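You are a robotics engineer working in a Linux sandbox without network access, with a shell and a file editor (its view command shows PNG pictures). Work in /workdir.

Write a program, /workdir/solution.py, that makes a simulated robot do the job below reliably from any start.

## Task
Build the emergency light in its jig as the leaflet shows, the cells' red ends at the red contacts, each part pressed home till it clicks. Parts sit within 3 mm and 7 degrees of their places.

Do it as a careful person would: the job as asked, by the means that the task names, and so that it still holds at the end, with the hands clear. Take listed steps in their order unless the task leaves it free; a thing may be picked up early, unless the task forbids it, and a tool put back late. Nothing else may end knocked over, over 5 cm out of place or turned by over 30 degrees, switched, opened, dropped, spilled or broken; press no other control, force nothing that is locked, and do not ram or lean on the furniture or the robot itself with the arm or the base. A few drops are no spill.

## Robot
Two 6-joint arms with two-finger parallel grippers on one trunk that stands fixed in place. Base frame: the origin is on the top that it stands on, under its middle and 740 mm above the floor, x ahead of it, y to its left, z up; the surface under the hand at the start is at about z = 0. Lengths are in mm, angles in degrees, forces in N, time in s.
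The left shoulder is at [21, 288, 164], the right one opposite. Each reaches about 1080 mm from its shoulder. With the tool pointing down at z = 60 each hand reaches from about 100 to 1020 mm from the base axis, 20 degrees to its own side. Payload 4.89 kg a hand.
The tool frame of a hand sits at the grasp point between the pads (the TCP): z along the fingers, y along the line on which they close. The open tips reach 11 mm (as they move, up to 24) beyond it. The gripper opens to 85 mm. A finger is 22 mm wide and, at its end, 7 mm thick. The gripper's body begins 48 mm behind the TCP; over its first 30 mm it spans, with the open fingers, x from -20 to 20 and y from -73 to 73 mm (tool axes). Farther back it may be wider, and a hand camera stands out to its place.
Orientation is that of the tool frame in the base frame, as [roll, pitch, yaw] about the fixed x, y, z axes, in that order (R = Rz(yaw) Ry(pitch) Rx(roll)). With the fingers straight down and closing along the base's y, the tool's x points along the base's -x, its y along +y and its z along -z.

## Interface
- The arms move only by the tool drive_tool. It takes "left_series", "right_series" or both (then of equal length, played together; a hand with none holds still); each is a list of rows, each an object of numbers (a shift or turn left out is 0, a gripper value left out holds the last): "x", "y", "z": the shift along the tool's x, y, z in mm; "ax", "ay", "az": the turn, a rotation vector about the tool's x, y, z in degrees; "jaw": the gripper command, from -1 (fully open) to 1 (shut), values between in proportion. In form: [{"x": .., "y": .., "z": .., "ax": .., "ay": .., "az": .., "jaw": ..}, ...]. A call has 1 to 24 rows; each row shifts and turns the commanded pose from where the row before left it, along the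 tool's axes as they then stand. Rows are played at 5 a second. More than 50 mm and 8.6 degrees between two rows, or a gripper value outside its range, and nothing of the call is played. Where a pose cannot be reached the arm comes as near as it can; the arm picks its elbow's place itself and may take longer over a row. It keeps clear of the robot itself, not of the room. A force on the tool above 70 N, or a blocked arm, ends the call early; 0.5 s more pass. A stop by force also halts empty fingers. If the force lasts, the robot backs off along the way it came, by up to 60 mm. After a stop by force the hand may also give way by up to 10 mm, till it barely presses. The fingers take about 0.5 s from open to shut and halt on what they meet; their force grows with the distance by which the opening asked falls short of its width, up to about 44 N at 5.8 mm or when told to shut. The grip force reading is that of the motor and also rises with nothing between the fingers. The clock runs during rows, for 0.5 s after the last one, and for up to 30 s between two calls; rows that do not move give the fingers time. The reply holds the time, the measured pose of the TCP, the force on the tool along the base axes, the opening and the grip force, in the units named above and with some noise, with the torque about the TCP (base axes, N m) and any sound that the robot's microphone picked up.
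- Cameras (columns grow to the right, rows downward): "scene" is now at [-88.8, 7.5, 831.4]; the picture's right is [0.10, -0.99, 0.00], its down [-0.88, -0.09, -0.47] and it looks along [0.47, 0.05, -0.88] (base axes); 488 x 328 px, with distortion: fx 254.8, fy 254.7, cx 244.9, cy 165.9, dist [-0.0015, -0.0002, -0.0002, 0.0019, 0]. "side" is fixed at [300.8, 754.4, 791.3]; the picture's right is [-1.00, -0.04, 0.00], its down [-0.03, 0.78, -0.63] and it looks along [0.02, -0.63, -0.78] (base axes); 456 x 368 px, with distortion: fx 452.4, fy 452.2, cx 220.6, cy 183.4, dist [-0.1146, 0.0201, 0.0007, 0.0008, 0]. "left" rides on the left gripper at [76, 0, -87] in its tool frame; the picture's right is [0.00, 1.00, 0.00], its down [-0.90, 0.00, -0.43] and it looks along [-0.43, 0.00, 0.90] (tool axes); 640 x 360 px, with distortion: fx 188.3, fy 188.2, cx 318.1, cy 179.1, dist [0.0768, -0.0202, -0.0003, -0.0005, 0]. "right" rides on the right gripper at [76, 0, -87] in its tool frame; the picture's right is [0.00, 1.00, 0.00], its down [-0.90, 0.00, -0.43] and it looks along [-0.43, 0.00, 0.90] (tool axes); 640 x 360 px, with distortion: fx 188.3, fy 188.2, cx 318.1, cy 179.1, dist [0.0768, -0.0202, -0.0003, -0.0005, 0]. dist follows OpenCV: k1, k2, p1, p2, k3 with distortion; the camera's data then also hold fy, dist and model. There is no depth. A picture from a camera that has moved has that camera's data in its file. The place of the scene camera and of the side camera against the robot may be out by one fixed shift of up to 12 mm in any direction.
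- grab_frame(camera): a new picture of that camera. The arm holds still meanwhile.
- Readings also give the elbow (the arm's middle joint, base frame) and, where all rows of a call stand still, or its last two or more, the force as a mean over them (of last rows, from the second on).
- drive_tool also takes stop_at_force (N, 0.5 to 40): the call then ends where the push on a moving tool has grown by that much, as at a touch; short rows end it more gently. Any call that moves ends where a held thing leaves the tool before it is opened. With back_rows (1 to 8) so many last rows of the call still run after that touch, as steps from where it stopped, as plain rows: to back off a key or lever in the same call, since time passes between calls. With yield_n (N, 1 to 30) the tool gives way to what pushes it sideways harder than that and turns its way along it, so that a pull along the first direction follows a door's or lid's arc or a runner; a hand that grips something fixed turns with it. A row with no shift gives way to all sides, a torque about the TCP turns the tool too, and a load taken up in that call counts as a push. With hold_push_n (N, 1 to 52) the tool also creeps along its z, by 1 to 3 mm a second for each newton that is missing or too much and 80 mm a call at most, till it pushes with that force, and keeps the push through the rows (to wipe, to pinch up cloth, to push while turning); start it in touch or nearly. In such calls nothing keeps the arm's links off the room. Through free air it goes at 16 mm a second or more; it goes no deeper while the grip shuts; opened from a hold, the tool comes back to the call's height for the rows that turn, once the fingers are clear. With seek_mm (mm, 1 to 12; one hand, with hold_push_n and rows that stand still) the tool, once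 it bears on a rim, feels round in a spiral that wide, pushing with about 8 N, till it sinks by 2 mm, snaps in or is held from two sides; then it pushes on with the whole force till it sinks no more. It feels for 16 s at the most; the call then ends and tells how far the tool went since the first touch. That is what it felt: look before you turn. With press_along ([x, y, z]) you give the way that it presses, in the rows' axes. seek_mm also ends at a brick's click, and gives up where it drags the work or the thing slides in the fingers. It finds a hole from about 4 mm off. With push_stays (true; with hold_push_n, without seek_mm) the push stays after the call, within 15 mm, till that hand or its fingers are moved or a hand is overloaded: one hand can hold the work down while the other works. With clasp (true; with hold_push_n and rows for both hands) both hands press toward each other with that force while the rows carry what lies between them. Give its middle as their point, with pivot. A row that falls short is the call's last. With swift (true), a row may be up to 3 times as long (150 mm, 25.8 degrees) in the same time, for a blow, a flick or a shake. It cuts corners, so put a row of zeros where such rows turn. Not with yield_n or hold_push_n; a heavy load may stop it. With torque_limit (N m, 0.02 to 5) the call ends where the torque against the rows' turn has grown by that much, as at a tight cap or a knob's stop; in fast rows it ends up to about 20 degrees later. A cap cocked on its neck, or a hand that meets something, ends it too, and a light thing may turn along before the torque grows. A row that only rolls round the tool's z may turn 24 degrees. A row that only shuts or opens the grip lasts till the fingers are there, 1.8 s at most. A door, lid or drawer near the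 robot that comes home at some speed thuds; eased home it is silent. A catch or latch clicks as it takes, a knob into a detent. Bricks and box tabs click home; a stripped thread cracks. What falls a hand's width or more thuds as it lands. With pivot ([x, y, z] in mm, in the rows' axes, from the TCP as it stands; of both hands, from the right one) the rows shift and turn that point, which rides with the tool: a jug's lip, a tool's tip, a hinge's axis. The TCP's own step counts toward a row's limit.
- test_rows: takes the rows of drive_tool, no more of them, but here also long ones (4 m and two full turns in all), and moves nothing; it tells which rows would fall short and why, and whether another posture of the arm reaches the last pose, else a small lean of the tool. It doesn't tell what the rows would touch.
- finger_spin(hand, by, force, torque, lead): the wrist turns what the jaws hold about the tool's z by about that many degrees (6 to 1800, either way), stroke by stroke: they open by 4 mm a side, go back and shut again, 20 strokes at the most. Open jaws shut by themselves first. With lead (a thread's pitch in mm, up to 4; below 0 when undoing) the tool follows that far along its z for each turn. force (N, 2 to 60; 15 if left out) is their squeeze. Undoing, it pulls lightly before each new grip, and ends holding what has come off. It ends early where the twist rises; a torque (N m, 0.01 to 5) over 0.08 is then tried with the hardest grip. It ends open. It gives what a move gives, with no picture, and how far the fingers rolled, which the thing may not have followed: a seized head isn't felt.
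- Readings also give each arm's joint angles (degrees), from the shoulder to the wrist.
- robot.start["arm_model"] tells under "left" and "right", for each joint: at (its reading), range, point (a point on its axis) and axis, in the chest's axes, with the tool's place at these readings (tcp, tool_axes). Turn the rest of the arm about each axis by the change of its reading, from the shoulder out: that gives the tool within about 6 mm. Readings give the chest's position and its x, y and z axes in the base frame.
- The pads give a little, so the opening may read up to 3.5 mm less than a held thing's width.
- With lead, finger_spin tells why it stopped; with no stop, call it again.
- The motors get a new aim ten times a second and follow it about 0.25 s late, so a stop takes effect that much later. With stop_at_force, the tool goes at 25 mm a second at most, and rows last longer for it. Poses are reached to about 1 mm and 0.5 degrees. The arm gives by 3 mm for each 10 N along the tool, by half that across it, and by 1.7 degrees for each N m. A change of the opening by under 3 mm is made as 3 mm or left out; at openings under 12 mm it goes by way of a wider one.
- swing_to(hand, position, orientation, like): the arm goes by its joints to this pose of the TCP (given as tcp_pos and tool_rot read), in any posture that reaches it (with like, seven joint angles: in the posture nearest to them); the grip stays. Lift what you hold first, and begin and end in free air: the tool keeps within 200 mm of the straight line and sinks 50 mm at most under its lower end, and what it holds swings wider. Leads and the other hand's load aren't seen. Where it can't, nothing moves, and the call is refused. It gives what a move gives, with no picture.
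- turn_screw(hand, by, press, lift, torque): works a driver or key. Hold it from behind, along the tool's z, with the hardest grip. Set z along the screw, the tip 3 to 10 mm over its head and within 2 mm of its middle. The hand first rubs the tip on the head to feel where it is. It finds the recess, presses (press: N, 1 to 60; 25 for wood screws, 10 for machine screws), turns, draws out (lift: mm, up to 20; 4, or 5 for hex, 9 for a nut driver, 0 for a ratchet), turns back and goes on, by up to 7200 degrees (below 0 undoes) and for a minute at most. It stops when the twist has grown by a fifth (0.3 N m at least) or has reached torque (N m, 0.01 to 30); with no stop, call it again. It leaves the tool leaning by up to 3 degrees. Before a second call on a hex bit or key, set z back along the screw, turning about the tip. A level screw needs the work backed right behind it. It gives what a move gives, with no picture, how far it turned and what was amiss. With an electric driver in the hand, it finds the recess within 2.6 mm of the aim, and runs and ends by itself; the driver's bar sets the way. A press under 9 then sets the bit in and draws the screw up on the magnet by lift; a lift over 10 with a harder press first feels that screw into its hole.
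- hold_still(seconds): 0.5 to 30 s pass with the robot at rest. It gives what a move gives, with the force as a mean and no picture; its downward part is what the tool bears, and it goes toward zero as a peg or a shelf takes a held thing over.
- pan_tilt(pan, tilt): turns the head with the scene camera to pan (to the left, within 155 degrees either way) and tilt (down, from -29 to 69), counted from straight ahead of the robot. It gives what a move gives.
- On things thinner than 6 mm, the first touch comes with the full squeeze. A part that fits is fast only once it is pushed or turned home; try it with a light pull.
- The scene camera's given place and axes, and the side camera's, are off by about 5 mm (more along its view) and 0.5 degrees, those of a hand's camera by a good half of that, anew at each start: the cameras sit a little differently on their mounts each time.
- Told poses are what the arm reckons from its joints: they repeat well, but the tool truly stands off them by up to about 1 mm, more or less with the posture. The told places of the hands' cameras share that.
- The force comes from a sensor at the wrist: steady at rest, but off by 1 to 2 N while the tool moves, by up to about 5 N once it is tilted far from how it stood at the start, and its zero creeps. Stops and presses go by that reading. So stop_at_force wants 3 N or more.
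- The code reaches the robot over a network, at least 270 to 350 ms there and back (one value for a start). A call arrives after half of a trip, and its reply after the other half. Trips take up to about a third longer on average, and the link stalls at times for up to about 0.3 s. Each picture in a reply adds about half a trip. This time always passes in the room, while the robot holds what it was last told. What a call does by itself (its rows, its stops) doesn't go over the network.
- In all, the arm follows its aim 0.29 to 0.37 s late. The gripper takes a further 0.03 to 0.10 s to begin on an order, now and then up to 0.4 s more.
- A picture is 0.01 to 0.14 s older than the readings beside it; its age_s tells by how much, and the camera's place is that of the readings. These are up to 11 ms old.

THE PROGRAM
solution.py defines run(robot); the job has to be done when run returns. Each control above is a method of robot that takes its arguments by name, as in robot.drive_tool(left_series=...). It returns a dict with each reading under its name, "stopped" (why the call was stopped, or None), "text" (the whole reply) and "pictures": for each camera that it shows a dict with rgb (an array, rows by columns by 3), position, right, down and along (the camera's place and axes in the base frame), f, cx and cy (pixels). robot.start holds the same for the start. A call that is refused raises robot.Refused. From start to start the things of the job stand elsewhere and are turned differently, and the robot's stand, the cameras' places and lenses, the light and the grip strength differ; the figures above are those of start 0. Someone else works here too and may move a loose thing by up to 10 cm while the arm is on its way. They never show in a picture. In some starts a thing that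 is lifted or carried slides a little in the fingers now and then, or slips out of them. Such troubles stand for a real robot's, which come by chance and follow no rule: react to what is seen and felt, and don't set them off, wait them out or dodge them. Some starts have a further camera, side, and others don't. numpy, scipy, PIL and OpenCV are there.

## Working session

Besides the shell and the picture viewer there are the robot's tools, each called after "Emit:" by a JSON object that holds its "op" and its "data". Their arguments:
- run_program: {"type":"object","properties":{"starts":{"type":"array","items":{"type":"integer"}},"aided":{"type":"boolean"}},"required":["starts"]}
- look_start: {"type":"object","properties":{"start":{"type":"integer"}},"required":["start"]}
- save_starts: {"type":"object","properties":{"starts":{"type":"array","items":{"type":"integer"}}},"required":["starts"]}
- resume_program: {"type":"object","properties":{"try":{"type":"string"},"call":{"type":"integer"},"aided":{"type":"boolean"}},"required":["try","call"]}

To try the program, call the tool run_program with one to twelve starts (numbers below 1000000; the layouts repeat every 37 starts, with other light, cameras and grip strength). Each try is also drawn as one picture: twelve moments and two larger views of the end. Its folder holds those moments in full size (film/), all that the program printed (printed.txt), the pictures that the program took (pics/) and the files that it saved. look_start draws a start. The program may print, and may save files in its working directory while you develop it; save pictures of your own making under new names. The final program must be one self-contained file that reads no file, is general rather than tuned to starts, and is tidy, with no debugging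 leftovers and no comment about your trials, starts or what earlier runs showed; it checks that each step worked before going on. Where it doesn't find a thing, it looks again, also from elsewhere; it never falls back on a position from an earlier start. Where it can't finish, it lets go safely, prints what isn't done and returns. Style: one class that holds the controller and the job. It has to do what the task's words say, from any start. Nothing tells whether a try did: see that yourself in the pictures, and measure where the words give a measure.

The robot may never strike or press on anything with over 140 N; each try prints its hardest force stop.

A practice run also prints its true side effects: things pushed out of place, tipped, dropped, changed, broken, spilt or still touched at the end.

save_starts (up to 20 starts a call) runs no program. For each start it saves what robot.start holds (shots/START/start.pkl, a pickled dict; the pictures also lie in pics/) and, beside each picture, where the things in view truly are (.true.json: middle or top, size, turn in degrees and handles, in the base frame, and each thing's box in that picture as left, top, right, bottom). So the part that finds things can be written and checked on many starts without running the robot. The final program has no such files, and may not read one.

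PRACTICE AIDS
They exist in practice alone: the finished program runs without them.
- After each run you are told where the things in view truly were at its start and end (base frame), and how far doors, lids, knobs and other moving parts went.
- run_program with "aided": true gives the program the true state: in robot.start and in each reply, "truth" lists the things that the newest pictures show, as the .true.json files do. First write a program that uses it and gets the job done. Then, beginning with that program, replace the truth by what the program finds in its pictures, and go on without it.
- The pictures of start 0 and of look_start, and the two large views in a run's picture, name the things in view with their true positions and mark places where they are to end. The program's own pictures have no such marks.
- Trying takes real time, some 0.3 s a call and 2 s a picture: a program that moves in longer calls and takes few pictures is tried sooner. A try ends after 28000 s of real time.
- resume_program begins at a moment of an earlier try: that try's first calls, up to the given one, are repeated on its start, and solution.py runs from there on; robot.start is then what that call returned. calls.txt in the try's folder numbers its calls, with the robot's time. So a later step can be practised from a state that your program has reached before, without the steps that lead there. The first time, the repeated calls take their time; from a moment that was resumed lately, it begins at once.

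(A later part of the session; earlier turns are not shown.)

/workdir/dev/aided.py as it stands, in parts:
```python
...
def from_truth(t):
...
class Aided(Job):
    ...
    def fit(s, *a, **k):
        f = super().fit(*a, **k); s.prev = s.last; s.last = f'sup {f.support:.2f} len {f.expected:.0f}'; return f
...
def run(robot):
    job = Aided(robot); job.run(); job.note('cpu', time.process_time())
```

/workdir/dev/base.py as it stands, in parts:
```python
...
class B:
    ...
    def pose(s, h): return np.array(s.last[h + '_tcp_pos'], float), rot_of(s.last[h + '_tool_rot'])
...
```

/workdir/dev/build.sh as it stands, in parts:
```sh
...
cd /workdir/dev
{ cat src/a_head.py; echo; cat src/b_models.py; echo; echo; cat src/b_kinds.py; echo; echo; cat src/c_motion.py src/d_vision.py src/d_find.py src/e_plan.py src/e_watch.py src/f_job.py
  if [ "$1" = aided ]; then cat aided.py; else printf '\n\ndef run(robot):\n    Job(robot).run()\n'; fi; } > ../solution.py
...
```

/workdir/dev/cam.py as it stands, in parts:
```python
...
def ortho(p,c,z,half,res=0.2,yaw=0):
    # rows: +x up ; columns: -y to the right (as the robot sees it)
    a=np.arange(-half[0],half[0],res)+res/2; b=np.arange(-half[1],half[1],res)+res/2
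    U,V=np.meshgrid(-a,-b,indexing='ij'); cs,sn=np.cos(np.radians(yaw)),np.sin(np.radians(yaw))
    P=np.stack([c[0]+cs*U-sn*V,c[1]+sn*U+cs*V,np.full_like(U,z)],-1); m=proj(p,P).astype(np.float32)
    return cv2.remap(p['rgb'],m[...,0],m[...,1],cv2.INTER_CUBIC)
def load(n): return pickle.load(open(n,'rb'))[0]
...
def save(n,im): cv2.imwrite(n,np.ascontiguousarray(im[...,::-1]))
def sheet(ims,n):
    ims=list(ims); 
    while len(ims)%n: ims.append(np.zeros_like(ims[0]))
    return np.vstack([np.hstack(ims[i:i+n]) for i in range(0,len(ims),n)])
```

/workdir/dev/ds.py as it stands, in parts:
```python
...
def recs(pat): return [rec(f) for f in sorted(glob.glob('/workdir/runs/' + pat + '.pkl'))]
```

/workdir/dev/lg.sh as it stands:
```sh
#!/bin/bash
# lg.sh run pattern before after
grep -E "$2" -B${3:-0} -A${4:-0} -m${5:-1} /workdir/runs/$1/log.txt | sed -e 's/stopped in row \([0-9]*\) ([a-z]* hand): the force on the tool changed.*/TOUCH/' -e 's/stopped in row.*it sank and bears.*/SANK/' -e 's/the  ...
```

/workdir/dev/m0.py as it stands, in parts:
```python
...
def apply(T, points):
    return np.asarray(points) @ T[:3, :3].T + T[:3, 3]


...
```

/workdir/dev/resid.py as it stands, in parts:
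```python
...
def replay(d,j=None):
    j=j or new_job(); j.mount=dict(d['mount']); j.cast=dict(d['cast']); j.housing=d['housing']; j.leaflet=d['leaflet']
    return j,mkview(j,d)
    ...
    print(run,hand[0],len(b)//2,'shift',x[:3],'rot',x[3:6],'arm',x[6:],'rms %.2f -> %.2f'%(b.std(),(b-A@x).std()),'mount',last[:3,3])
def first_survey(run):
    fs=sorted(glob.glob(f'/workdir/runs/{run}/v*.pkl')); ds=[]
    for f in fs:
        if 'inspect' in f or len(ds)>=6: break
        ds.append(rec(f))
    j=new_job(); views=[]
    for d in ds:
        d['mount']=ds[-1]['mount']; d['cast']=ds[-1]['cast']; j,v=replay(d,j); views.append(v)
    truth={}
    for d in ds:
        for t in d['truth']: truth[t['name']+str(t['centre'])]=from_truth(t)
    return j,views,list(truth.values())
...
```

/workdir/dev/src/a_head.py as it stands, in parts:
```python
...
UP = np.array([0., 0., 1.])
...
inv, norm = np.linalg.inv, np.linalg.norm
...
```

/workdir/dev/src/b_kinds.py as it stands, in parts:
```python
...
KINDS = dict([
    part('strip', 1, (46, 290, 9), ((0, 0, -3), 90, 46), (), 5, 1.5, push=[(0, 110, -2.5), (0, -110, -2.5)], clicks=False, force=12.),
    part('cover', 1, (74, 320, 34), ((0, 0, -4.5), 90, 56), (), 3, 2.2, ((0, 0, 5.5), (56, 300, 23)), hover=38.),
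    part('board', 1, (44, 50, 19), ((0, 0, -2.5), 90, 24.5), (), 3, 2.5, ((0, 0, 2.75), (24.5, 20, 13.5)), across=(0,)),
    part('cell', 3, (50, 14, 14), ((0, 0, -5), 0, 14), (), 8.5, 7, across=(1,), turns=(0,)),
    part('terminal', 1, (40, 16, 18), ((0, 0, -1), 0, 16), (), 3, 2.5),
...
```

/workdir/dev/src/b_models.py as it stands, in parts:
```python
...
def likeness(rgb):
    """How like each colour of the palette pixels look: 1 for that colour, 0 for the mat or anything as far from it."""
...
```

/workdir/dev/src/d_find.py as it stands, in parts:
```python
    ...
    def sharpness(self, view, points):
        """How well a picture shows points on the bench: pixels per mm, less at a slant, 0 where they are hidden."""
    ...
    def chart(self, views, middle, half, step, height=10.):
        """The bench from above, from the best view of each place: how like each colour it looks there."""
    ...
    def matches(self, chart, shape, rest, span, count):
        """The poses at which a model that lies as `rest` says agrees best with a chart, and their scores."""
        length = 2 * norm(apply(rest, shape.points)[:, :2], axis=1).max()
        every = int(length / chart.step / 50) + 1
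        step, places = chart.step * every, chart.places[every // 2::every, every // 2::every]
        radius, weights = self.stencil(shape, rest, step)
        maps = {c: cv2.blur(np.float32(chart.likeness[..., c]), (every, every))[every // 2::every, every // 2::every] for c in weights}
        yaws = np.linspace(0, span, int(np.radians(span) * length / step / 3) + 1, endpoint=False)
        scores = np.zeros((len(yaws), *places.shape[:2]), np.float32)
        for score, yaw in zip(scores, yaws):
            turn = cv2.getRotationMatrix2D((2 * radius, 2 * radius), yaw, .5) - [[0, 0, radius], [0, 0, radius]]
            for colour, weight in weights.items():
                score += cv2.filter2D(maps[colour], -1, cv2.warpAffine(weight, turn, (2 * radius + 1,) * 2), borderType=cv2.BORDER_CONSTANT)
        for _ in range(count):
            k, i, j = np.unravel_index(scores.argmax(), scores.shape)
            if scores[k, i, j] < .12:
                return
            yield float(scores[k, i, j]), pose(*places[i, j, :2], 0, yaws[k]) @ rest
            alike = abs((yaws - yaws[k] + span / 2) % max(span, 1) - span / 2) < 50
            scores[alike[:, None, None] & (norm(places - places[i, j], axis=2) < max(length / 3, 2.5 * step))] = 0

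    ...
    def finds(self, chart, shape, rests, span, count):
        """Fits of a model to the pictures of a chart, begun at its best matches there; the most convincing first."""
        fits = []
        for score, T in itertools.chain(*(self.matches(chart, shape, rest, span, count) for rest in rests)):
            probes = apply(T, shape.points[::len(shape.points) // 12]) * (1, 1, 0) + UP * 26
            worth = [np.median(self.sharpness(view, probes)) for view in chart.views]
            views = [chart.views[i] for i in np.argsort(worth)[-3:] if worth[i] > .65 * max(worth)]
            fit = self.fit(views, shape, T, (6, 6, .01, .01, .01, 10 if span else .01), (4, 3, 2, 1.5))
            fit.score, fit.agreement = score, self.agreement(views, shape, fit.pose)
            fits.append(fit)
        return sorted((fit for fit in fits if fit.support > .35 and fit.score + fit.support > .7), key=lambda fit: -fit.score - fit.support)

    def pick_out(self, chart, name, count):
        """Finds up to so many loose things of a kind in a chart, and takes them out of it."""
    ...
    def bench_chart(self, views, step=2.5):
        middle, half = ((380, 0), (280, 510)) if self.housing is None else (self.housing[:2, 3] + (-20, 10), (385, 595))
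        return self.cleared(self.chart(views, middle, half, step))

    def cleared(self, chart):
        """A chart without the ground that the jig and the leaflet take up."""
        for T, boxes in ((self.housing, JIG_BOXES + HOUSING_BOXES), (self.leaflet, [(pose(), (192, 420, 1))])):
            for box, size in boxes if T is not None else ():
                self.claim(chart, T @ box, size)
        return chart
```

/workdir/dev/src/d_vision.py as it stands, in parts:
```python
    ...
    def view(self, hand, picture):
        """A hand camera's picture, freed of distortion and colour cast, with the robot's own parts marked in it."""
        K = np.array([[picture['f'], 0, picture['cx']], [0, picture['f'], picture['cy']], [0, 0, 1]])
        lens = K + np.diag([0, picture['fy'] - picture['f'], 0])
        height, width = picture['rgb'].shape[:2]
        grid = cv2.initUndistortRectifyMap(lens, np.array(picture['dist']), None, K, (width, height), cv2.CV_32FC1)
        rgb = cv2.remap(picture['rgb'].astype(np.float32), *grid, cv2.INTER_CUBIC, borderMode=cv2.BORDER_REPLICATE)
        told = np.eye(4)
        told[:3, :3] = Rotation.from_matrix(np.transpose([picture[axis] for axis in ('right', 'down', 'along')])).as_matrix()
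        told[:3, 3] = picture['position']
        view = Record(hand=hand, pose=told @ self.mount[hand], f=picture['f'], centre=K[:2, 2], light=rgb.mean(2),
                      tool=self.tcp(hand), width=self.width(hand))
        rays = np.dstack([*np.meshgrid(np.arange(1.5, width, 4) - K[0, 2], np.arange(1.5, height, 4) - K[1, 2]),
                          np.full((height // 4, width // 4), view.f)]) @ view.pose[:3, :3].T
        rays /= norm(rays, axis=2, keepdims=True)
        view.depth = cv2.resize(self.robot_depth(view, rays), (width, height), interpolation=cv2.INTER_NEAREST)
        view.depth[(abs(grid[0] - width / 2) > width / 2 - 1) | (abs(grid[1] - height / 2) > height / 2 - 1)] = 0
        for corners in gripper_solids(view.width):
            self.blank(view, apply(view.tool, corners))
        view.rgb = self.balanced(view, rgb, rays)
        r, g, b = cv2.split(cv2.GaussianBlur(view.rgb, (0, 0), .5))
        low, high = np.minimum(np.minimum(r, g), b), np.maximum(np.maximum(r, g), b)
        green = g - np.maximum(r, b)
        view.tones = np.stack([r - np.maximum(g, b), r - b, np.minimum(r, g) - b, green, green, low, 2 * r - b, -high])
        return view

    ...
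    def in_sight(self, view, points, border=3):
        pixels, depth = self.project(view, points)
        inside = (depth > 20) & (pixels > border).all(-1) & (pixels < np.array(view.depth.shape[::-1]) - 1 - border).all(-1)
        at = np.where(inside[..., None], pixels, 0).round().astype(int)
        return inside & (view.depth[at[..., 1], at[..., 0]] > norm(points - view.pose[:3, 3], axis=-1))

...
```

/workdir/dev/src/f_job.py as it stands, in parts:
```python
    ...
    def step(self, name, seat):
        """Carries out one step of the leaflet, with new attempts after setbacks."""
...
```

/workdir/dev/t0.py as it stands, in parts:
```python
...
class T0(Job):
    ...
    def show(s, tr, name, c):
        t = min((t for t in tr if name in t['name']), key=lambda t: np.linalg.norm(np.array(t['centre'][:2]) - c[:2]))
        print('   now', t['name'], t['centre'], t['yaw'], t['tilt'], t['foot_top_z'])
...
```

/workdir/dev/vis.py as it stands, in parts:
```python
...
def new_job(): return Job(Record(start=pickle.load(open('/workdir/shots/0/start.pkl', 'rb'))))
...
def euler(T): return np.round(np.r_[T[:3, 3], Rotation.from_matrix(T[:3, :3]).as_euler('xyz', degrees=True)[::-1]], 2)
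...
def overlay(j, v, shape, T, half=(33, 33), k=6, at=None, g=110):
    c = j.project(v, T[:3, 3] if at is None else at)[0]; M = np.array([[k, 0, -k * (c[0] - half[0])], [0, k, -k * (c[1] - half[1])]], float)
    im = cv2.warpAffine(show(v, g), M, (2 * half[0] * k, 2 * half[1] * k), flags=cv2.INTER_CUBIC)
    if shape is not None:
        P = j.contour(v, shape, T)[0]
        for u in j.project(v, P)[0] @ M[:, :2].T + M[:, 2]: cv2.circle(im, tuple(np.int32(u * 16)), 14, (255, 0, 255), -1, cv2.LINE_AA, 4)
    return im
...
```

View /workdir/pics/a.png

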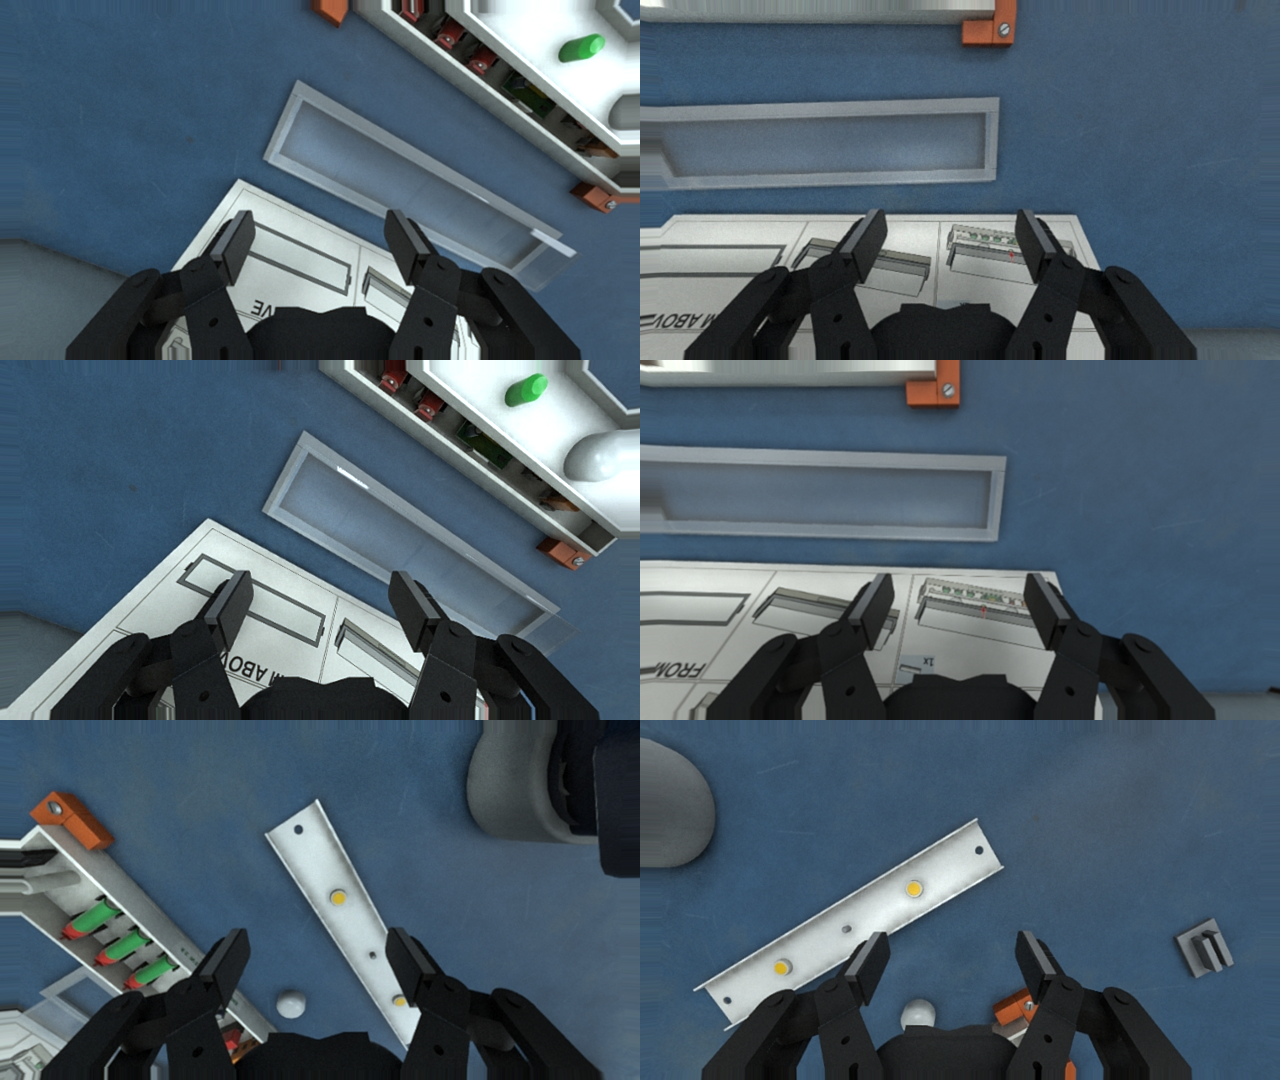

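```bash
cd /workdir/dev; python3 - <<'EOF'
def sub(f, a, b, n=1):
    s = open(f).read(); assert s.count(a) >= 1, (f, a); open(f, 'w').write(s.replace(a, b) if n == 0 else s.replace(a, b, n))
f='src/d_find.py'
sub(f, "agrees best with a chart, and their scores.", "agrees best with a chart, with their scores and the search's step.")
sub(f, "yield float(scores[k, i, j]), pose(*places[i, j, :2], 0, yaws[k]) @ rest", "yield float(scores[k, i, j]), pose(*places[i, j, :2], 0, yaws[k]) @ rest, step")
sub(f, "for score, T in itertools.chain", "for score, T, step in itertools.chain")
sub(f, "fit = self.fit(views, shape, T, (6, 6, .01, .01, .01, 10 if span else .01), (4, 3, 2, 1.5))", "reach = np.geomspace(max(4., 1.2 * step * max(worth)), 1.5, 5)\n            fit = self.fit(views, shape, T, (6, 6, .01, .01, .01, 10 if span else .01), reach)")
s=open('resid.py').read()
s=s[:s.index('def first_survey')]+'''def surveys(run):
    out=[]; cur=[]
    for f in sorted(glob.glob(f'/workdir/runs/{run}/v*.pkl')):
        if any(k in f for k in ('overview','survey','look_round')):
            if 'overview' in f and cur and 'overview' not in cur[-1]: out.append(cur); cur=[]
            cur.append(f)
        elif cur: out.append(cur); cur=[]
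    if cur: out.append(cur)
    return [c for c in out if len(c)>3]
def load_survey(run,k=0,n=99):
    ds=[rec(f) for f in surveys(run)[k][:n]]; j=new_job(); views=[]
    for d in ds:
        d['mount']=ds[-1]['mount']; d['cast']=ds[-1]['cast']; j,v=replay(d,j); views.append(v)
    truth={}
    for d in ds:
        for t in d['truth']: truth[t['name']+str(t['centre'])]=from_truth(t)
    j.things=[Record(name=a,pose=b,seated=True) for a,b,c in ds[-1]['things'] if c]
    return j,views,list(truth.values())
def stock_report(run,k=0,n=99,only=None):
    j,views,truth=load_survey(run,k,n); ch=j.bench_chart(views); out=[]
    for name,k in KINDS.items():
        want=k.count-sum(t.name==name for t in j.things)
        if not want: continue
        old=j.finds; got=[]
        j.finds=lambda *a:(got.extend(old(*a)),list(got))[1]
        fits=j.pick_out(ch,name,want); j.finds=old
        c=[P for n,P in truth if n==name]
        dist=lambda f:min([norm(P[:2,3]-f.pose[:2,3]) for P in c]+[999])
        false=sorted([f for f in got if dist(f)>25 and c],key=lambda f:-f.score-f.support)
        t=lambda f:'%d/%d'%(f.score*100,f.support*100)
        bad=len(fits)<want or any(dist(f)>8 and c or f.score+f.support<.95 for f in fits) or false and false[0].score+false[0].support>min([f.score+f.support for f in fits]+[9])-.15
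        if bad or not only: out.append(name[:5]+' '+','.join(t(f)+('!%d@%d,%d'%(dist(f),*f.pose[:2,3]) if dist(f)>6 and c else '') for f in fits)+(' MISSING' if len(fits)<want else '')+(f' (x{t(false[0])})' if false else ''))
    print(run[4:],len(views),' '.join(out)); return j,ch
'''
open('resid.py','w').write(s)
EOF
export OMP_NUM_THREADS=1; cat > /tmp/x.py <<'EOF'
exec(open('resid.py').read())
for s in range(1,9): stock_report(f'024_start{s}',only=1)
stock_report('024_start6',-1); stock_report('024_start7',-1)
EOF
time python3 - < /tmp/x.py
```

```text
start1 15 
start2 15 
start3 8 
start4 15 board  MISSING gromm 53/96 MISSING
start5 8 
start6 13 cell 70/86,73/74 MISSING rest 59/41!25@286,-307 (x59/41) gromm 44/81 MISSING
start7 15 termi  MISSING
start8 8 
start6 14 strip 72/97 (x38/84) cover 49/83 cell  MISSING dome 74/71,74/69 rest 59/39!24@286,-307 stand 37/76 cap 58/96
start7 15 strip 66/52 (x39/51) cover 45/76 (x26/60) cell 72/80,63/76,62/66 termi  MISSING dome 80/98,80/91 rest 77/82 (x44/39) stand 58/97 cap 53/71
real	0m55.795s
user	0m54.993s
sys	0m0.758s
```

```bash
cd /workdir/dev; export OMP_NUM_THREADS=1; cat > /tmp/x.py <<'EOF'
exec(open('resid.py').read())
ims=[]
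for run,name,near in (('024_start4','board',(423,257)),('024_start4','grommet',(476,146)),('024_start6','cell',(266,-371)),('024_start6','grommet',(67,322)),('024_start7','terminal',(412,259))):
    j,views,truth=load_survey(run); T=min([P for n,P in truth if n==name],key=lambda P:norm(P[:2,3]-near)); k=KINDS[name]
    ch=j.cleared(j.chart(views,T[:2,3],(60,60),2.5))
    worth=np.array([j.sharpness(v,T[None,:3,3]*(1,1,0)+UP*10)[0] for v in views]); o=np.argsort(-worth)[:3]
    print(run,name,euler(T)[:4],worth[o],[(round(s,2),euler(P)[:2]) for s,P,_ in j.matches(ch,k.shape,k.rests[0],360,2)],[(round(f.score,2),round(f.support,2)) for f in j.finds(ch,k.shape,k.rests[:1],360,2)], euler(j.housing)[:4], euler(j.leaflet)[:4])
    c=k.shape.colours[0]; im=cv2.resize(np.uint8(255*np.clip(ch.likeness[::-1,::-1,c],0,1)),(240,240),interpolation=0); ims.append(np.dstack([im]*3))
    ims+=[overlay(j,views[i],None,T,(40,40),3) for i in o]
cam.save('/workdir/pics/a.png',cam.sheet(ims,4))
EOF
time python3 - < /tmp/x.py
```

```text
024_start4 board [ 423.   257.     9.5 -126. ] [0.85 0.64 0.41] [(0.3, array([418., 252.])), (0.3, array([418. , 249.5]))] [(0.3, np.float64(0.67))] [349.69  19.85   0.     0.14] [611.47  70.45  -0.    -2.1 ]
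024_start4 grommet [476. 146.   6. -15.] [0.32 0.27 0.  ] [(0.42, array([478.5, 141. ])), (0.41, array([476. , 138.5]))] [(0.42, np.float64(0.94)), (0.41, np.float64(0.68))] [349.69  19.85   0.     0.14] [611.47  70.45  -0.    -2.1 ]
024_start6 cell [ 266. -371.   13.  -18.] [0.66 0.51 0.43] [(0.55, array([ 261. , -368.5])), (0.35, array([ 251. , -363.5]))] [(0.55, np.float64(0.4))] [299.71 -29.94   0.     0.1 ] [574.06 -18.5    0.     0.49]
024_start6 grommet [ 67. 322.   6.   3.] [0.57 0.   0.  ] [(0.28, array([ 59.5, 322. ])), (0.27, array([ 59.5, 322. ]))] [] [299.71 -29.94   0.     0.1 ] [574.06 -18.5    0.     0.49]
024_start7 terminal [412. 259.   9. 105.] [0.9  0.67 0.42] [(0.47, array([417., 264.])), (0.47, array([417., 264.]))] [] [350.31  19.77   0.    -0.14] [633.47 -21.82  -0.     1.08]
real	0m4.634s
user	0m4.255s
sys	0m0.579s
```

View /workdir/pics/a.png

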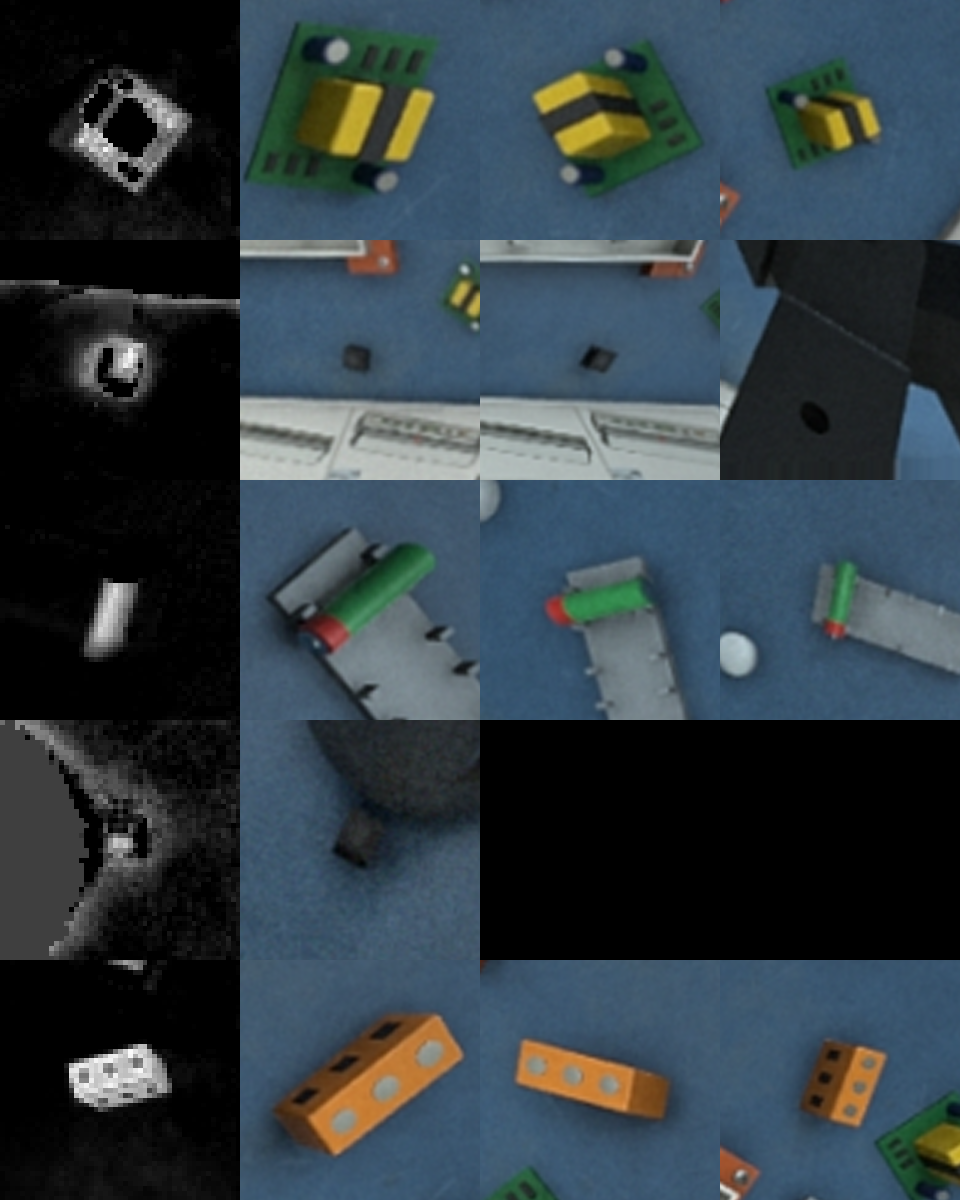

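```bash
cd /workdir/runs; cat > /workdir/dev/stats.py <<'EOF'
import re,glob,sys,collections,numpy as np
np.set_printoptions(precision=1,suppress=True,linewidth=170)
S=collections.defaultdict(list); G=collections.defaultdict(list)
num=lambda t:[float(x) for x in t.split()]
for f in sorted(glob.glob(f'/workdir/runs/{sys.argv[1]}*/log.txt')):
    run=f.split('/')[-2]; cur=None
    for l in open(f):
        w=l.split()
        if len(w)<3 and 'SEEK' not in l: continue
        m=re.findall(r'\[([-\d. ]+)\] (-?[\d.]+)',l)
        if w[1] in('INSPECT','LOCATE') and m: S[w[1],w[2]].append(num(m[0][0])+[float(m[0][1])])
        if w[1]=='HOUSING' and m: S['HOUSING',''].append(num(m[0][0])+[float(m[0][1])]); cur=[]
        if w[1]=='LOAD' and len(m)==2:
            b,a=num(m[0][0]),num(m[1][0]); S['LOADb',w[2]].append(b+[0]); S['LOADa',w[2]].append(a+[0])
            if max(map(abs,b))>2.5 or max(map(abs,a))>2.5: print(run,l[:150].strip())
            if cur==[]: cur=['']; G[w[2]].append(cur)
            else: cur=None
        if w[1]=='GAP' and cur: cur[0]+=('' if cur[0]=='' else '>')+w[2]
        if w[1]=='SEEK' and cur: cur[0]+='s'
        if w[1]=='STEP': cur=None
if len(sys.argv)>2:
  for k in sorted(S):
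    a=np.array(S[k]); print(*k,len(a),'mean',a.mean(0),'sd',a.std(0),'max',abs(a).max(0))
for k in G: print(k,' '.join(c[0] for c in G[k]))
EOF
python3 /workdir/dev/stats.py 024 all; /workdir/dev/lg.sh 018_start0 'cover' 0 0 30 | tail -4; tail -12 018_start0/log.txt | cut -c1-130
```

```text
024_start1 293.5 LOAD grommet before [-0.7  0.3  3.4] 0.1 tilt 2 after [-0.8  3.   1.2] 0.1 tilt 2 sup 0.76 len 61 sup 0.80 len 60
024_start1 830.1 LOAD cover before [-0.6 -0.1 -0.3] -0.1 tilt 0 after [-0.5 -0.2  2.9] -0.1 tilt 0 sup 0.55 len 759 sup 0.86 len 758
024_start1 878.0 LOAD cover before [-0.1  2.8  1.2] -5.9 tilt 0 after [0.1 3.9 3.4] -3.0 tilt 0 sup 0.12 len 771 sup 0.41 len 757
024_start2 731.2 LOAD fuse before [ 0.5 -3.2  1. ] -0.3 tilt 1 after [ 0.5 -3.2  1. ] -0.3 tilt 1 sup 0.35 len 102 sup 0.38 len 101
024_start4 217.3 LOAD grommet before [0.3 0.5 0.1] 0.2 tilt 0 after [ 0.4 -4.3  3.2] 0.2 tilt 0 sup 0.64 len 51 sup 0.90 len 53
024_start4 244.2 LOAD grommet before [-0.4 -4.4  3.4] -0.3 tilt 2 after [-0.4 -4.5  3.5] -0.3 tilt 2 sup 0.96 len 53 sup 0.96 len 54
HOUSING  112 mean [-0.1 -0.1  0.  -0. ] sd [0.6 0.5 0.  0.1] max [1.3 1.4 0.  0.4]
INSPECT board 7 mean [-0.  -0.2  0.5 -0.1] sd [0.5 0.3 0.  0.2] max [0.8 0.6 0.5 0.4]
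INSPECT cap 4 mean [ 0.1  0.1 -0.5  0. ] sd [0.4 0.2 0.  0. ] max [0.5 0.4 0.5 0. ]
INSPECT cell 16 mean [ 0.2  0.1 -0.4 -0. ] sd [0.5 0.4 1.5 0.3] max [1.  0.8 6.  0.7]
INSPECT cover 1 mean [ 0.4 -0.6  0.   0.4] sd [0. 0. 0. 0.] max [0.4 0.6 0.  0.4]
INSPECT dome 10 mean [ 0.2 -0.2  0.   0. ] sd [0.4 0.4 0.  0. ] max [0.8 0.8 0.  0. ]
INSPECT fuse 10 mean [-0.1 -0.1  0.   0. ] sd [0.3 0.3 0.  0.2] max [0.7 0.5 0.  0.3]
INSPECT grommet 30 mean [  0.1  -0.2   0.  -12. ] sd [ 0.4  0.3  0.  44.8] max [  0.8   1.    0.  179.8]
INSPECT strip 3 mean [ 0.2 -0.2 -0.5  0.2] sd [0.1 0.3 0.  0.4] max [0.4 0.6 0.5 0.7]
INSPECT terminal 6 mean [-0.3 -0.1  0.   0. ] sd [0.4 0.2 0.  0.3] max [0.9 0.3 0.  0.5]
LOADa board 7 mean [ 0.  -0.2  0.1  0. ] sd [0.4 0.4 0.3 0. ] max [0.5 0.8 0.6 0. ]
LOADa cap 4 mean [ 0.4 -0.1 -0.3  0. ] sd [0.3 0.2 0.3 0. ] max [0.9 0.4 0.6 0. ]
LOADa cell 15 mean [-0.1  0.1  0.1  0. ] sd [0.4 0.3 0.4 0. ] max [1.1 0.8 1.  0. ]
LOADa cover 2 mean [-0.2  1.8  3.1  0. ] sd [0.3 2.  0.2 0. ] max [0.5 3.9 3.4 0. ]
LOADa dome 9 mean [0.8 0.2 0.  0. ] sd [0.4 0.4 0.3 0. ] max [1.5 0.7 0.5 0. ]
LOADa fuse 10 mean [ 0.1 -0.4  0.3  0. ] sd [0.5 1.  0.3 0. ] max [1.  3.2 1.  0. ]
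LOADa grommet 29 mean [ 0.2 -0.1  0.2  0. ] sd [0.5 1.4 1.  0. ] max [1.3 4.5 3.5 0. ]
LOADa strip 3 mean [-0.2  0.  -0.4  0. ] sd [0.5 0.1 0.3 0. ] max [0.9 0.1 0.7 0. ]
LOADa terminal 6 mean [0.2 0.  0.  0. ] sd [0.3 0.3 0.2 0. ] max [0.7 0.5 0.3 0. ]
LOADb board 7 mean [-0.1 -0.1  0.2  0. ] sd [0.3 0.4 0.3 0. ] max [0.5 0.8 0.8 0. ]
LOADb cap 4 mean [ 0.4 -0.  -0.3  0. ] sd [0.2 0.2 0.3 0. ] max [0.7 0.2 0.6 0. ]
LOADb cell 15 mean [ 0.3  0.  -0.   0. ] sd [0.5 0.3 0.5 0. ] max [1.  0.6 1.1 0. ]
LOADb cover 2 mean [-0.3  1.3  0.4  0. ] sd [0.2 1.4 0.8 0. ] max [0.6 2.8 1.2 0. ]
LOADb dome 9 mean [ 0.5  0.3 -0.2  0. ] sd [0.3 0.3 0.4 0. ] max [1.  0.9 0.8 0. ]
LOADb fuse 10 mean [ 0.2 -0.4  0.3  0. ] sd [0.6 1.  0.3 0. ] max [1.2 3.2 1.  0. ]
LOADb grommet 29 mean [ 0.2 -0.2  0.2  0. ] sd [0.5 0.9 1.  0. ] max [1.3 4.4 3.4 0. ]
LOADb strip 3 mean [ 0.3  0.  -0.4  0. ] sd [0.  0.1 0.3 0. ] max [0.4 0.1 0.7 0. ]
LOADb terminal 6 mean [0.2 0.1 0.1 0. ] sd [0.3 0.4 0.2 0. ] max [0.6 0.7 0.4 0. ]
LOCATE board 7 mean [-0.1 -0.1  0.5 -0. ] sd [0.6 0.3 0.  0.2] max [0.9 0.6 0.5 0.3]
LOCATE cap 4 mean [ 0.2  0.1 -0.5  0. ] sd [0.3 0.3 0.  0. ] max [0.6 0.5 0.5 0. ]
LOCATE cell 15 mean [ 0.2  0.   0.  -0. ] sd [0.4 0.4 0.  0.3] max [0.8 0.7 0.  0.6]
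LOCATE cover 1 mean [ 0.4 -0.6  0.   0.3] sd [0. 0. 0. 0.] max [0.4 0.6 0.  0.3]
LOCATE dome 10 mean [-6.  -7.1  0.   0. ] sd [18.5 20.8  0.   0. ] max [61.5 69.4  0.   0. ]
LOCATE fuse 10 mean [-0.2 -0.   0.   0.1] sd [0.3 0.3 0.  0.2] max [0.7 0.6 0.  0.5]
LOCATE grommet 30 mean [  1.2  -3.1   0.  -10.7] sd [ 6.2 15.7  0.  45.7] max [ 34.7  87.4   0.  179.7]
LOCATE strip 3 mean [ 0.1 -0.2 -0.5  0.2] sd [0.1 0.3 0.  0.3] max [0.2 0.6 0.5 0.6]
LOCATE terminal 6 mean [-0.3 -0.1  0.   0.1] sd [0.3 0.1 0.  0.4] max [0.8 0.3 0.  0.6]
grommet -0.0 6.1>1.3 20.5s>1.2 0.1 19.6s>1.3 0.2 8.1>1.2 -0.2 7.3>1.1 18.9 22.1sss 22.5sss 0.2 11.1>0.5 5.4>0.8 -0.3 8.0>1.1 6.3>1.0 -0.2 8.2>1.3 -0.4 7.2>1.5 0.3 14.7s>0.9 6.5>1.9
board 1.6 1.4 1.2 1.3 1.5 1.4
fuse 6.6 10.3s 6.4 8.0 8.1 7.4>4.4
terminal 1.5 1.4 1.2 1.4 1.4
cell 6.7 4.9 4.7 4.7 4.9 5.4 5.4 5.9 5.6 5.1 5.1 5.4 5.3 5.3
strip -0.1>0.0>-0.1 8.2s>0.2>0.3 -0.4>-0.2>-0.3
cap 1.3 0.9 1.3
dome 1.3 1.5 1.4>1.6 1.4 1.5 1.8
cover 5.7sss 22.5sss
--
 721.3 in hand cover [ 0.2 -0.1 -0.4] -90.0 1
--
 733.6 DONE cover [0. 0. 0.] -90.0 0 True
 721.3 in hand cover [ 0.2 -0.1 -0.4] -90.0 1
 723.6     r 4 [350.9, 20.6, 61.1] [-179.9, 0.1, -90.1] F [0.1, 0.6, -0.6] w 56.0
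 725.6     r 7 [350.9, 21.1, 52.9] [-179.8, 0.1, -90.3] F [-0.1, 0.7, 0.5] w 56.0 stopped in row 6 (right hand): the force on the 
 727.1     r 3 [350.8, 21.1, 52.7] [-179.8, 0.1, -90.3] F [-2.1, -0.7, 12.1] w 56.0
 728.6     r 3 [350.6, 20.8, 51.5] [-179.8, 0.1, -90.3] F [-6.8, -1.1, 25.2] w 56.0 heard: snap
 729.7     r 1 [350.5, 20.7, 51.5] [-179.8, 0.1, -90.3] F [-0.9, 3.7, 2.1] w 56.0
 731.5     r 1 [350.5, 20.6, 51.4] [-179.8, 0.1, -90.3] F [0.2, 0.8, -0.2] w 61.9
 733.6     r 6 [350.7, 20.8, 92.7] [-179.8, -0.4, -89.8] F [0.0, 0.7, -0.7] w 61.9
 733.6 look 80 done
 733.6 DONE cover [0. 0. 0.] -90.0 0 True
 737.9     r 13 [400.8, -286.9, 428.5] [179.8, -0.2, -179.9] F [0.4, 0.8, -0.5] w 61.9
 737.9 cpu 26.931462957
```

```bash
cd /workdir/runs; L=/workdir/dev/lg.sh; W=140 $L 024_start1 '293.5 LOAD' 9 10 | grep -v look; echo; W=140 $L 024_start2 '731.2 LOAD' 5 5| grep -v look; echo; grep -E '(INSPECT|LOCATE) grommet.*\] -?1[67][0-9]' 024*/log.txt; echo; grep -E 'grommet|SETB|GAP' 024_start2/log.txt | grep -v STOCK | cut -c1-140 | head -32; $L 024_start2 'met something' 3 0 2
```

```text
 279.8 LOCATE grommet [-0.3 -0.7  0. ] -0.4 tilt 90 sup 0.87 len 260
 281.8     l 3 [240.2, 169.1, 31.9] [-179.9, -57.3, 77.6] F [0.5, 1.1, 0.0] w 32.5
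 283.9     l 6 [243.3, 181.7, 23.5] [-179.9, -56.7, 77.7] F [0.1, 0.8, 0.0] w 32.5
 285.3     l 1 [243.3, 181.6, 23.4] [-180.0, -56.7, 77.7] F [-0.2, 0.7, -0.3] w 20.1
 287.3     l 4 [243.1, 181.6, 50.7] [-180.0, -56.7, 77.8] F [0.5, 1.3, -0.5] w 20.1
 287.3 TAKE grommet ('left', 0, 0) True 11 True
 293.5     l 24 [349.3, -171.2, 64.4] [-180.0, 33.1, 90.1] F [0.2, 0.0, -0.4] w 20.1
 293.5 HOUSING [-1.3 -0.4  0. ] 0.2 tilt 0 sup 0.72 len 842
 293.5 LOAD grommet before [-0.7  0.3  3.4] 0.1 tilt 2 after [-0.8  3.   1.2] 0.1 tilt 2 sup 0.76 len 61 sup 0.80 len 60
 295.3     l 2 [349.6, -174.5, 64.5] [-180.0, 33.1, 90.1] F [0.1, 0.2, -1.0] w 20.1
 296.9     l 9 [349.7, -174.5, 59.2] [-180.0, 33.1, 90.1] F [0.9, 0.4, 0.3] w 20.1 TOUCH
 296.9 GAP 20.5
 304.7     l 1 [348.5, -170.1, 41.7] [-180.0, 34.2, 90.0] F [1.0, 0.6, 0.3] w 20.1 went [-1.1, 4.4, -17.3] SANK
 304.7 SEEK
 306.0     l 1 [348.5, -170.2, 41.7] [-180.0, 34.1, 90.0] F [0.6, 0.4, -0.6] w 25.7
 307.9     l 5 [348.9, -151.3, 78.2] [179.9, 34.1, 89.9] F [-0.2, 0.0, -1.4] w 25.7
 312.0     l 14 [348.9, -189.3, 79.8] [179.9, 0.0, 180.0] F [0.8, 0.6, 0.2] w 0.0
 313.3     l 2 [349.7, -189.5, 79.8] [179.9, 0.0, 180.0] F [-0.2, 0.7, 0.3] w 0.0
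 316.3     l 11 [350.0, -190.4, 49.0] [180.0, 0.0, 180.0] F [0.5, -1.1, 1.0] w 0.0 TOUCH

 721.5     l 4 [439.9, 352.3, 51.2] [179.8, -57.4, -89.2] F [-0.4, -0.9, 0.9] w 26.0
 721.5 TAKE fuse ('left', 0, 0) True 15 True
 731.2     l 36 [348.5, 124.7, 62.6] [179.8, 33.2, -90.4] F [-0.2, 0.6, -1.1] w 26.0
 731.2 HOUSING [-0.7  0.6  0. ] -0.3 tilt 0 sup 0.66 len 1027
 731.2 LOAD fuse before [ 0.5 -3.2  1. ] -0.3 tilt 1 after [ 0.5 -3.2  1. ] -0.3 tilt 1 sup 0.35 len 102 sup 0.38 len 101
 733.1     l 2 [350.1, 125.2, 61.9] [179.8, 33.2, -90.4] F [-0.5, 0.1, -0.9] w 26.0
 735.1     l 8 [350.2, 125.8, 48.4] [-179.5, 32.8, -90.0] F [0.0, 0.2, -0.1] w 26.0 TOUCH
 735.1 GAP 10.3
 747.6     l 1 [351.1, 122.8, 42.3] [178.8, 34.2, -92.2] F [0.2, -1.3, -0.7] w 26.0 went [1.0, -2.8, -5.9] SANK
 747.6 SEEK

024_start1/log.txt: 202.7 INSPECT grommet [0.  0.1 0. ] -179.7 tilt 90 sup 0.91 len 156
024_start1/log.txt: 206.9 LOCATE grommet [-0. -0.  0.] -179.5 tilt 90 sup 0.89 len 267
024_start1/log.txt: 230.4 INSPECT grommet [-0.6 -0.4  0. ] -179.8 tilt 90 sup 0.93 len 154
024_start1/log.txt: 235.8 LOCATE grommet [-0.6 -0.5  0. ] -179.7 tilt 90 sup 0.93 len 259

 122.1 INSPECT grommet [ 0.3 -0.2  0. ] -0.4 tilt 90 sup 0.95 len 133
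 127.8 LOCATE grommet [-0.1 -0.4  0. ] -1.2 tilt 90 sup 0.85 len 235
       SETBACK the fingers met something beside the grommet
 249.4 INSPECT grommet [-0.  -0.1  0. ] 0.1 tilt 90 sup 0.93 len 152
 254.3 LOCATE grommet [-0.1 -0.3  0. ] -0.3 tilt 90 sup 0.87 len 260
 261.9 TAKE grommet ('left', 0, 180, 0, 55) False 47 True
 266.3 LOAD grommet before [-0.2  0.1  0. ] -142.8 tilt 90 after [-0.2  0.1 -0.1] -142.8 tilt 90 sup 0.99 len 46 sup 1.00 len 47
 271.1 GAP 0.1
 278.4 INSPECT grommet [ 0.4 -0.3  0. ] -0.6 tilt 90 sup 0.93 len 152
 285.1 LOCATE grommet [ 0.3 -0.2 -0. ] -0.4 tilt 90 sup 0.79 len 257
 292.6 TAKE grommet ('left', 0, 0) True 14 True
 301.1 LOAD grommet before [0.5 0.5 0.1] -0.2 tilt 0 after [0.5 0.7 0.3] -0.2 tilt 0 sup 0.80 len 47 sup 0.80 len 47
 304.7 GAP 19.6
 321.6 GAP 1.3
 328.1 HOME grommet True
       SETBACK no grommet is to be seen
 446.2 INSPECT grommet [ 0.1 -0.3  0. ] -0.7 tilt 90 sup 0.92 len 131
 451.7 LOCATE grommet [-0.1 -0.3  0. ] -0.9 tilt 90 sup 0.89 len 235
       SETBACK the fingers met something beside the grommet
 561.4 INSPECT grommet [ 0.2 -0.2  0. ] -0.5 tilt 90 sup 0.89 len 131
 566.3 LOCATE grommet [-0.  -0.4  0. ] -0.2 tilt 90 sup 0.87 len 242
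 574.0 TAKE grommet ('left', 0, 0, 0, 0) False 16 True
 581.3 LOAD grommet before [0.3 0.8 0.1] -40.9 tilt 90 after [0.3 0.9 0. ] -40.9 tilt 90 sup 0.99 len 48 sup 1.00 len 47
 586.0 GAP 0.2
 593.3 INSPECT grommet [ 0.1 -0.3 -0. ] 0.3 tilt 90 sup 0.94 len 130
 599.2 LOCATE grommet [ 0.2 -0.2 -0. ] -0.3 tilt 90 sup 0.94 len 235
 606.7 TAKE grommet ('left', 0, 0) True 6 True
 614.6 LOAD grommet before [0.4 0.4 0.3] 0.1 tilt 1 after [0.4 0.  0.5] 0.1 tilt 1 sup 0.90 len 47 sup 0.91 len 47
 618.8 GAP 8.1
 630.7 GAP 1.2
 638.7 HOME grommet True
 667.6 GAP 1.4
 127.8 LOCATE grommet [-0.1 -0.4  0. ] -1.2 tilt 90 sup 0.85 len 235
 130.7     l 4 [456.6, 256.3, 34.7] [-179.9, -56.0, 109.4] F [-7.7, 11.7, 33.6] w 35.6
 132.2     l 5 [456.7, 257.5, 34.8] [179.9, -55.6, 109.5] F [0.4, -1.4, 7.3] w 35.6 TOUCH
       SETBACK the fingers met something beside the grommet
--
 451.7 LOCATE grommet [-0.1 -0.3  0. ] -0.9 tilt 90 sup 0.89 len 235
 453.8     l 3 [457.8, 253.4, 37.3] [-178.9, -56.6, 109.0] F [-2.0, 3.5, 19.7] w 33.1
 455.1     l 6 [457.7, 254.5, 36.6] [-178.5, -56.3, 108.4] F [0.2, 0.2, 2.5] w 32.9 TOUCH
       SETBACK the fingers met something beside the grommet
```

```bash
cd /workdir/dev; grep STOCK ../runs/024_start2/log.txt | head -4 | cut -c1-420; export OMP_NUM_THREADS=1; cat > /tmp/x.py <<'EOF'
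exec(open('resid.py').read())
d=recs('024_start2/v0*locate_grommet')[0]; j,v=replay(d)
print([(n,euler(P)[:4]) for n,P,s in d['things'] if n in('cover','board','fuse')], euler(d['tcp']['left']))
cam.save('/workdir/pics/a.png',show(v))
EOF
python3 - < /tmp/x.py
```

```text
  39.4 STOCK 7 False [('strip', [196, 136, 5]), ('cover', [475, -14, 17]), ('board', [384, 294, 9]), ('cell', [314, -169, 7]), ('cell', [529, -221, 7]), ('terminal', [293, 324, 9]), ('dome', [101, -56, 7]), ('dome', [199, -237, 7]), ('rest', [381, -216, 6]), ('stand', [345, 398, 6]), ('grommet', [446, 286, 6]), ('grommet', [218, 366, 6]), ('cap', [243, -167, 7])]
 111.0 STOCK 15 False [('strip', [196, 136, 5]), ('cover', [475, -14, 17]), ('board', [384, 294, 9]), ('cell', [314, -169, 7]), ('cell', [529, -221, 7]), ('terminal', [293, 324, 9]), ('fuse', [509, 348, 6]), ('dome', [199, -237, 7]), ('dome', [101, -56, 7]), ('rest', [381, -216, 6]), ('stand', [345, 398, 6]), ('grommet', [446, 286, 6]), ('grommet', [218, 366, 6]), ('cap', [243, -167, 7])]
 179.4 STOCK 7 False [('strip', [196, 136, 5]), ('cover', [477, 82, 17]), ('board', [384, 294, 9]), ('cell', [510, -117, 7]), ('cell', [314, -169, 7]), ('cell', [529, -221, 7]), ('terminal', [293, 324, 9]), ('dome', [101, -56, 7]), ('dome', [199, -237, 7]), ('rest', [381, -216, 6]), ('stand', [345, 398, 6]), ('grommet', [446, 287, 6]), ('grommet', [218, 366, 6]), ('cap', [243, -167, 7])]
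 237.3 STOCK 15 False [('strip', [196, 136, 5]), ('cover', [476, 193, 17]), ('board', [384, 294, 9]), ('cell', [510, -117, 7]), ('cell', [529, -221, 7]), ('cell', [314, -169, 7]), ('terminal', [293, 324, 9]), ('dome', [101, -56, 7]), ('dome', [199, -237, 7]), ('rest', [381, -216, 6]), ('stand', [345, 398, 6]), ('grommet', [218, 366, 6]), ('cap', [243, -167, 7])]
[('cover', array([475.25, -13.68,  17.  ,   2.89])), ('board', array([383.62, 294.2 ,   9.5 , 167.14])), ('fuse', array([509.23, 348.27,   6.  , -87.63]))] [ 465.2  240.    55.1  109.4  -57.4 -178.9]
```

View /workdir/pics/a.png

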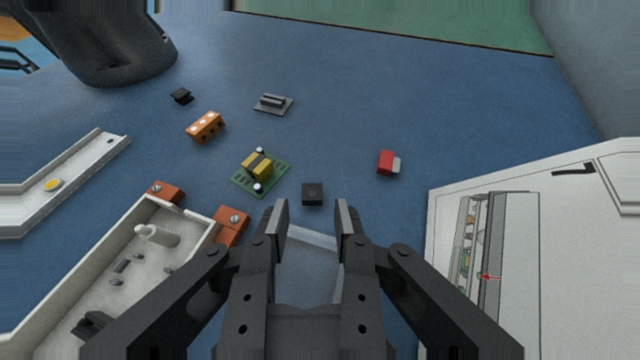

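```bash
cd /workdir/dev; export OMP_NUM_THREADS=1; cat > /tmp/x.py <<'EOF'
exec(open('resid.py').read())
ims=[]
for run in ('024_start1','024_start2','024_start5','024_start8'):
    d=recs(run+'/v*locate_terminal')[0]; j,v=replay(d); T=j.fit([v],KINDS['terminal'].shape,d['thing'][1],(2,2,.01,.01,.01,3)).pose
    best=None
    for f in glob.glob(f'/workdir/runs/{run}/v0[0-4]*.pkl'):
        e=pickle.load(open(f,'rb')); eye=apply(inv(T),np.array(e['pic']['position'])); s=abs(eye[1])/norm(eye)**2
        if any(n=='terminal' and norm(P[:3,3]-T[:3,3])<5 for n,P,_ in e['things']) and (best is None or s>best[0]):
            jj,vv=replay(rec(f))
            if jj.in_sight(vv,apply(T,[(0,0,0),(20,0,0),(-20,0,0)])).all(): best=(s,jj,vv,np.sign(eye[1]))
    s,j,v,sg=best; T=j.fit([v],KINDS['terminal'].shape,T,(2,2,.01,.01,.01,3)).pose
    F=T@pose(0,8*sg,0)@np.array([[0,1,0,0],[0,0,1,0],[1,0,0,0],[0,0,0,1.]])
    ims.append(ortho(j,v,F,(13,25),.1))
cam.save('/workdir/pics/a.png',cam.sheet(ims,2))
EOF
python3 - < /tmp/x.py
```

```text
(no output)
```

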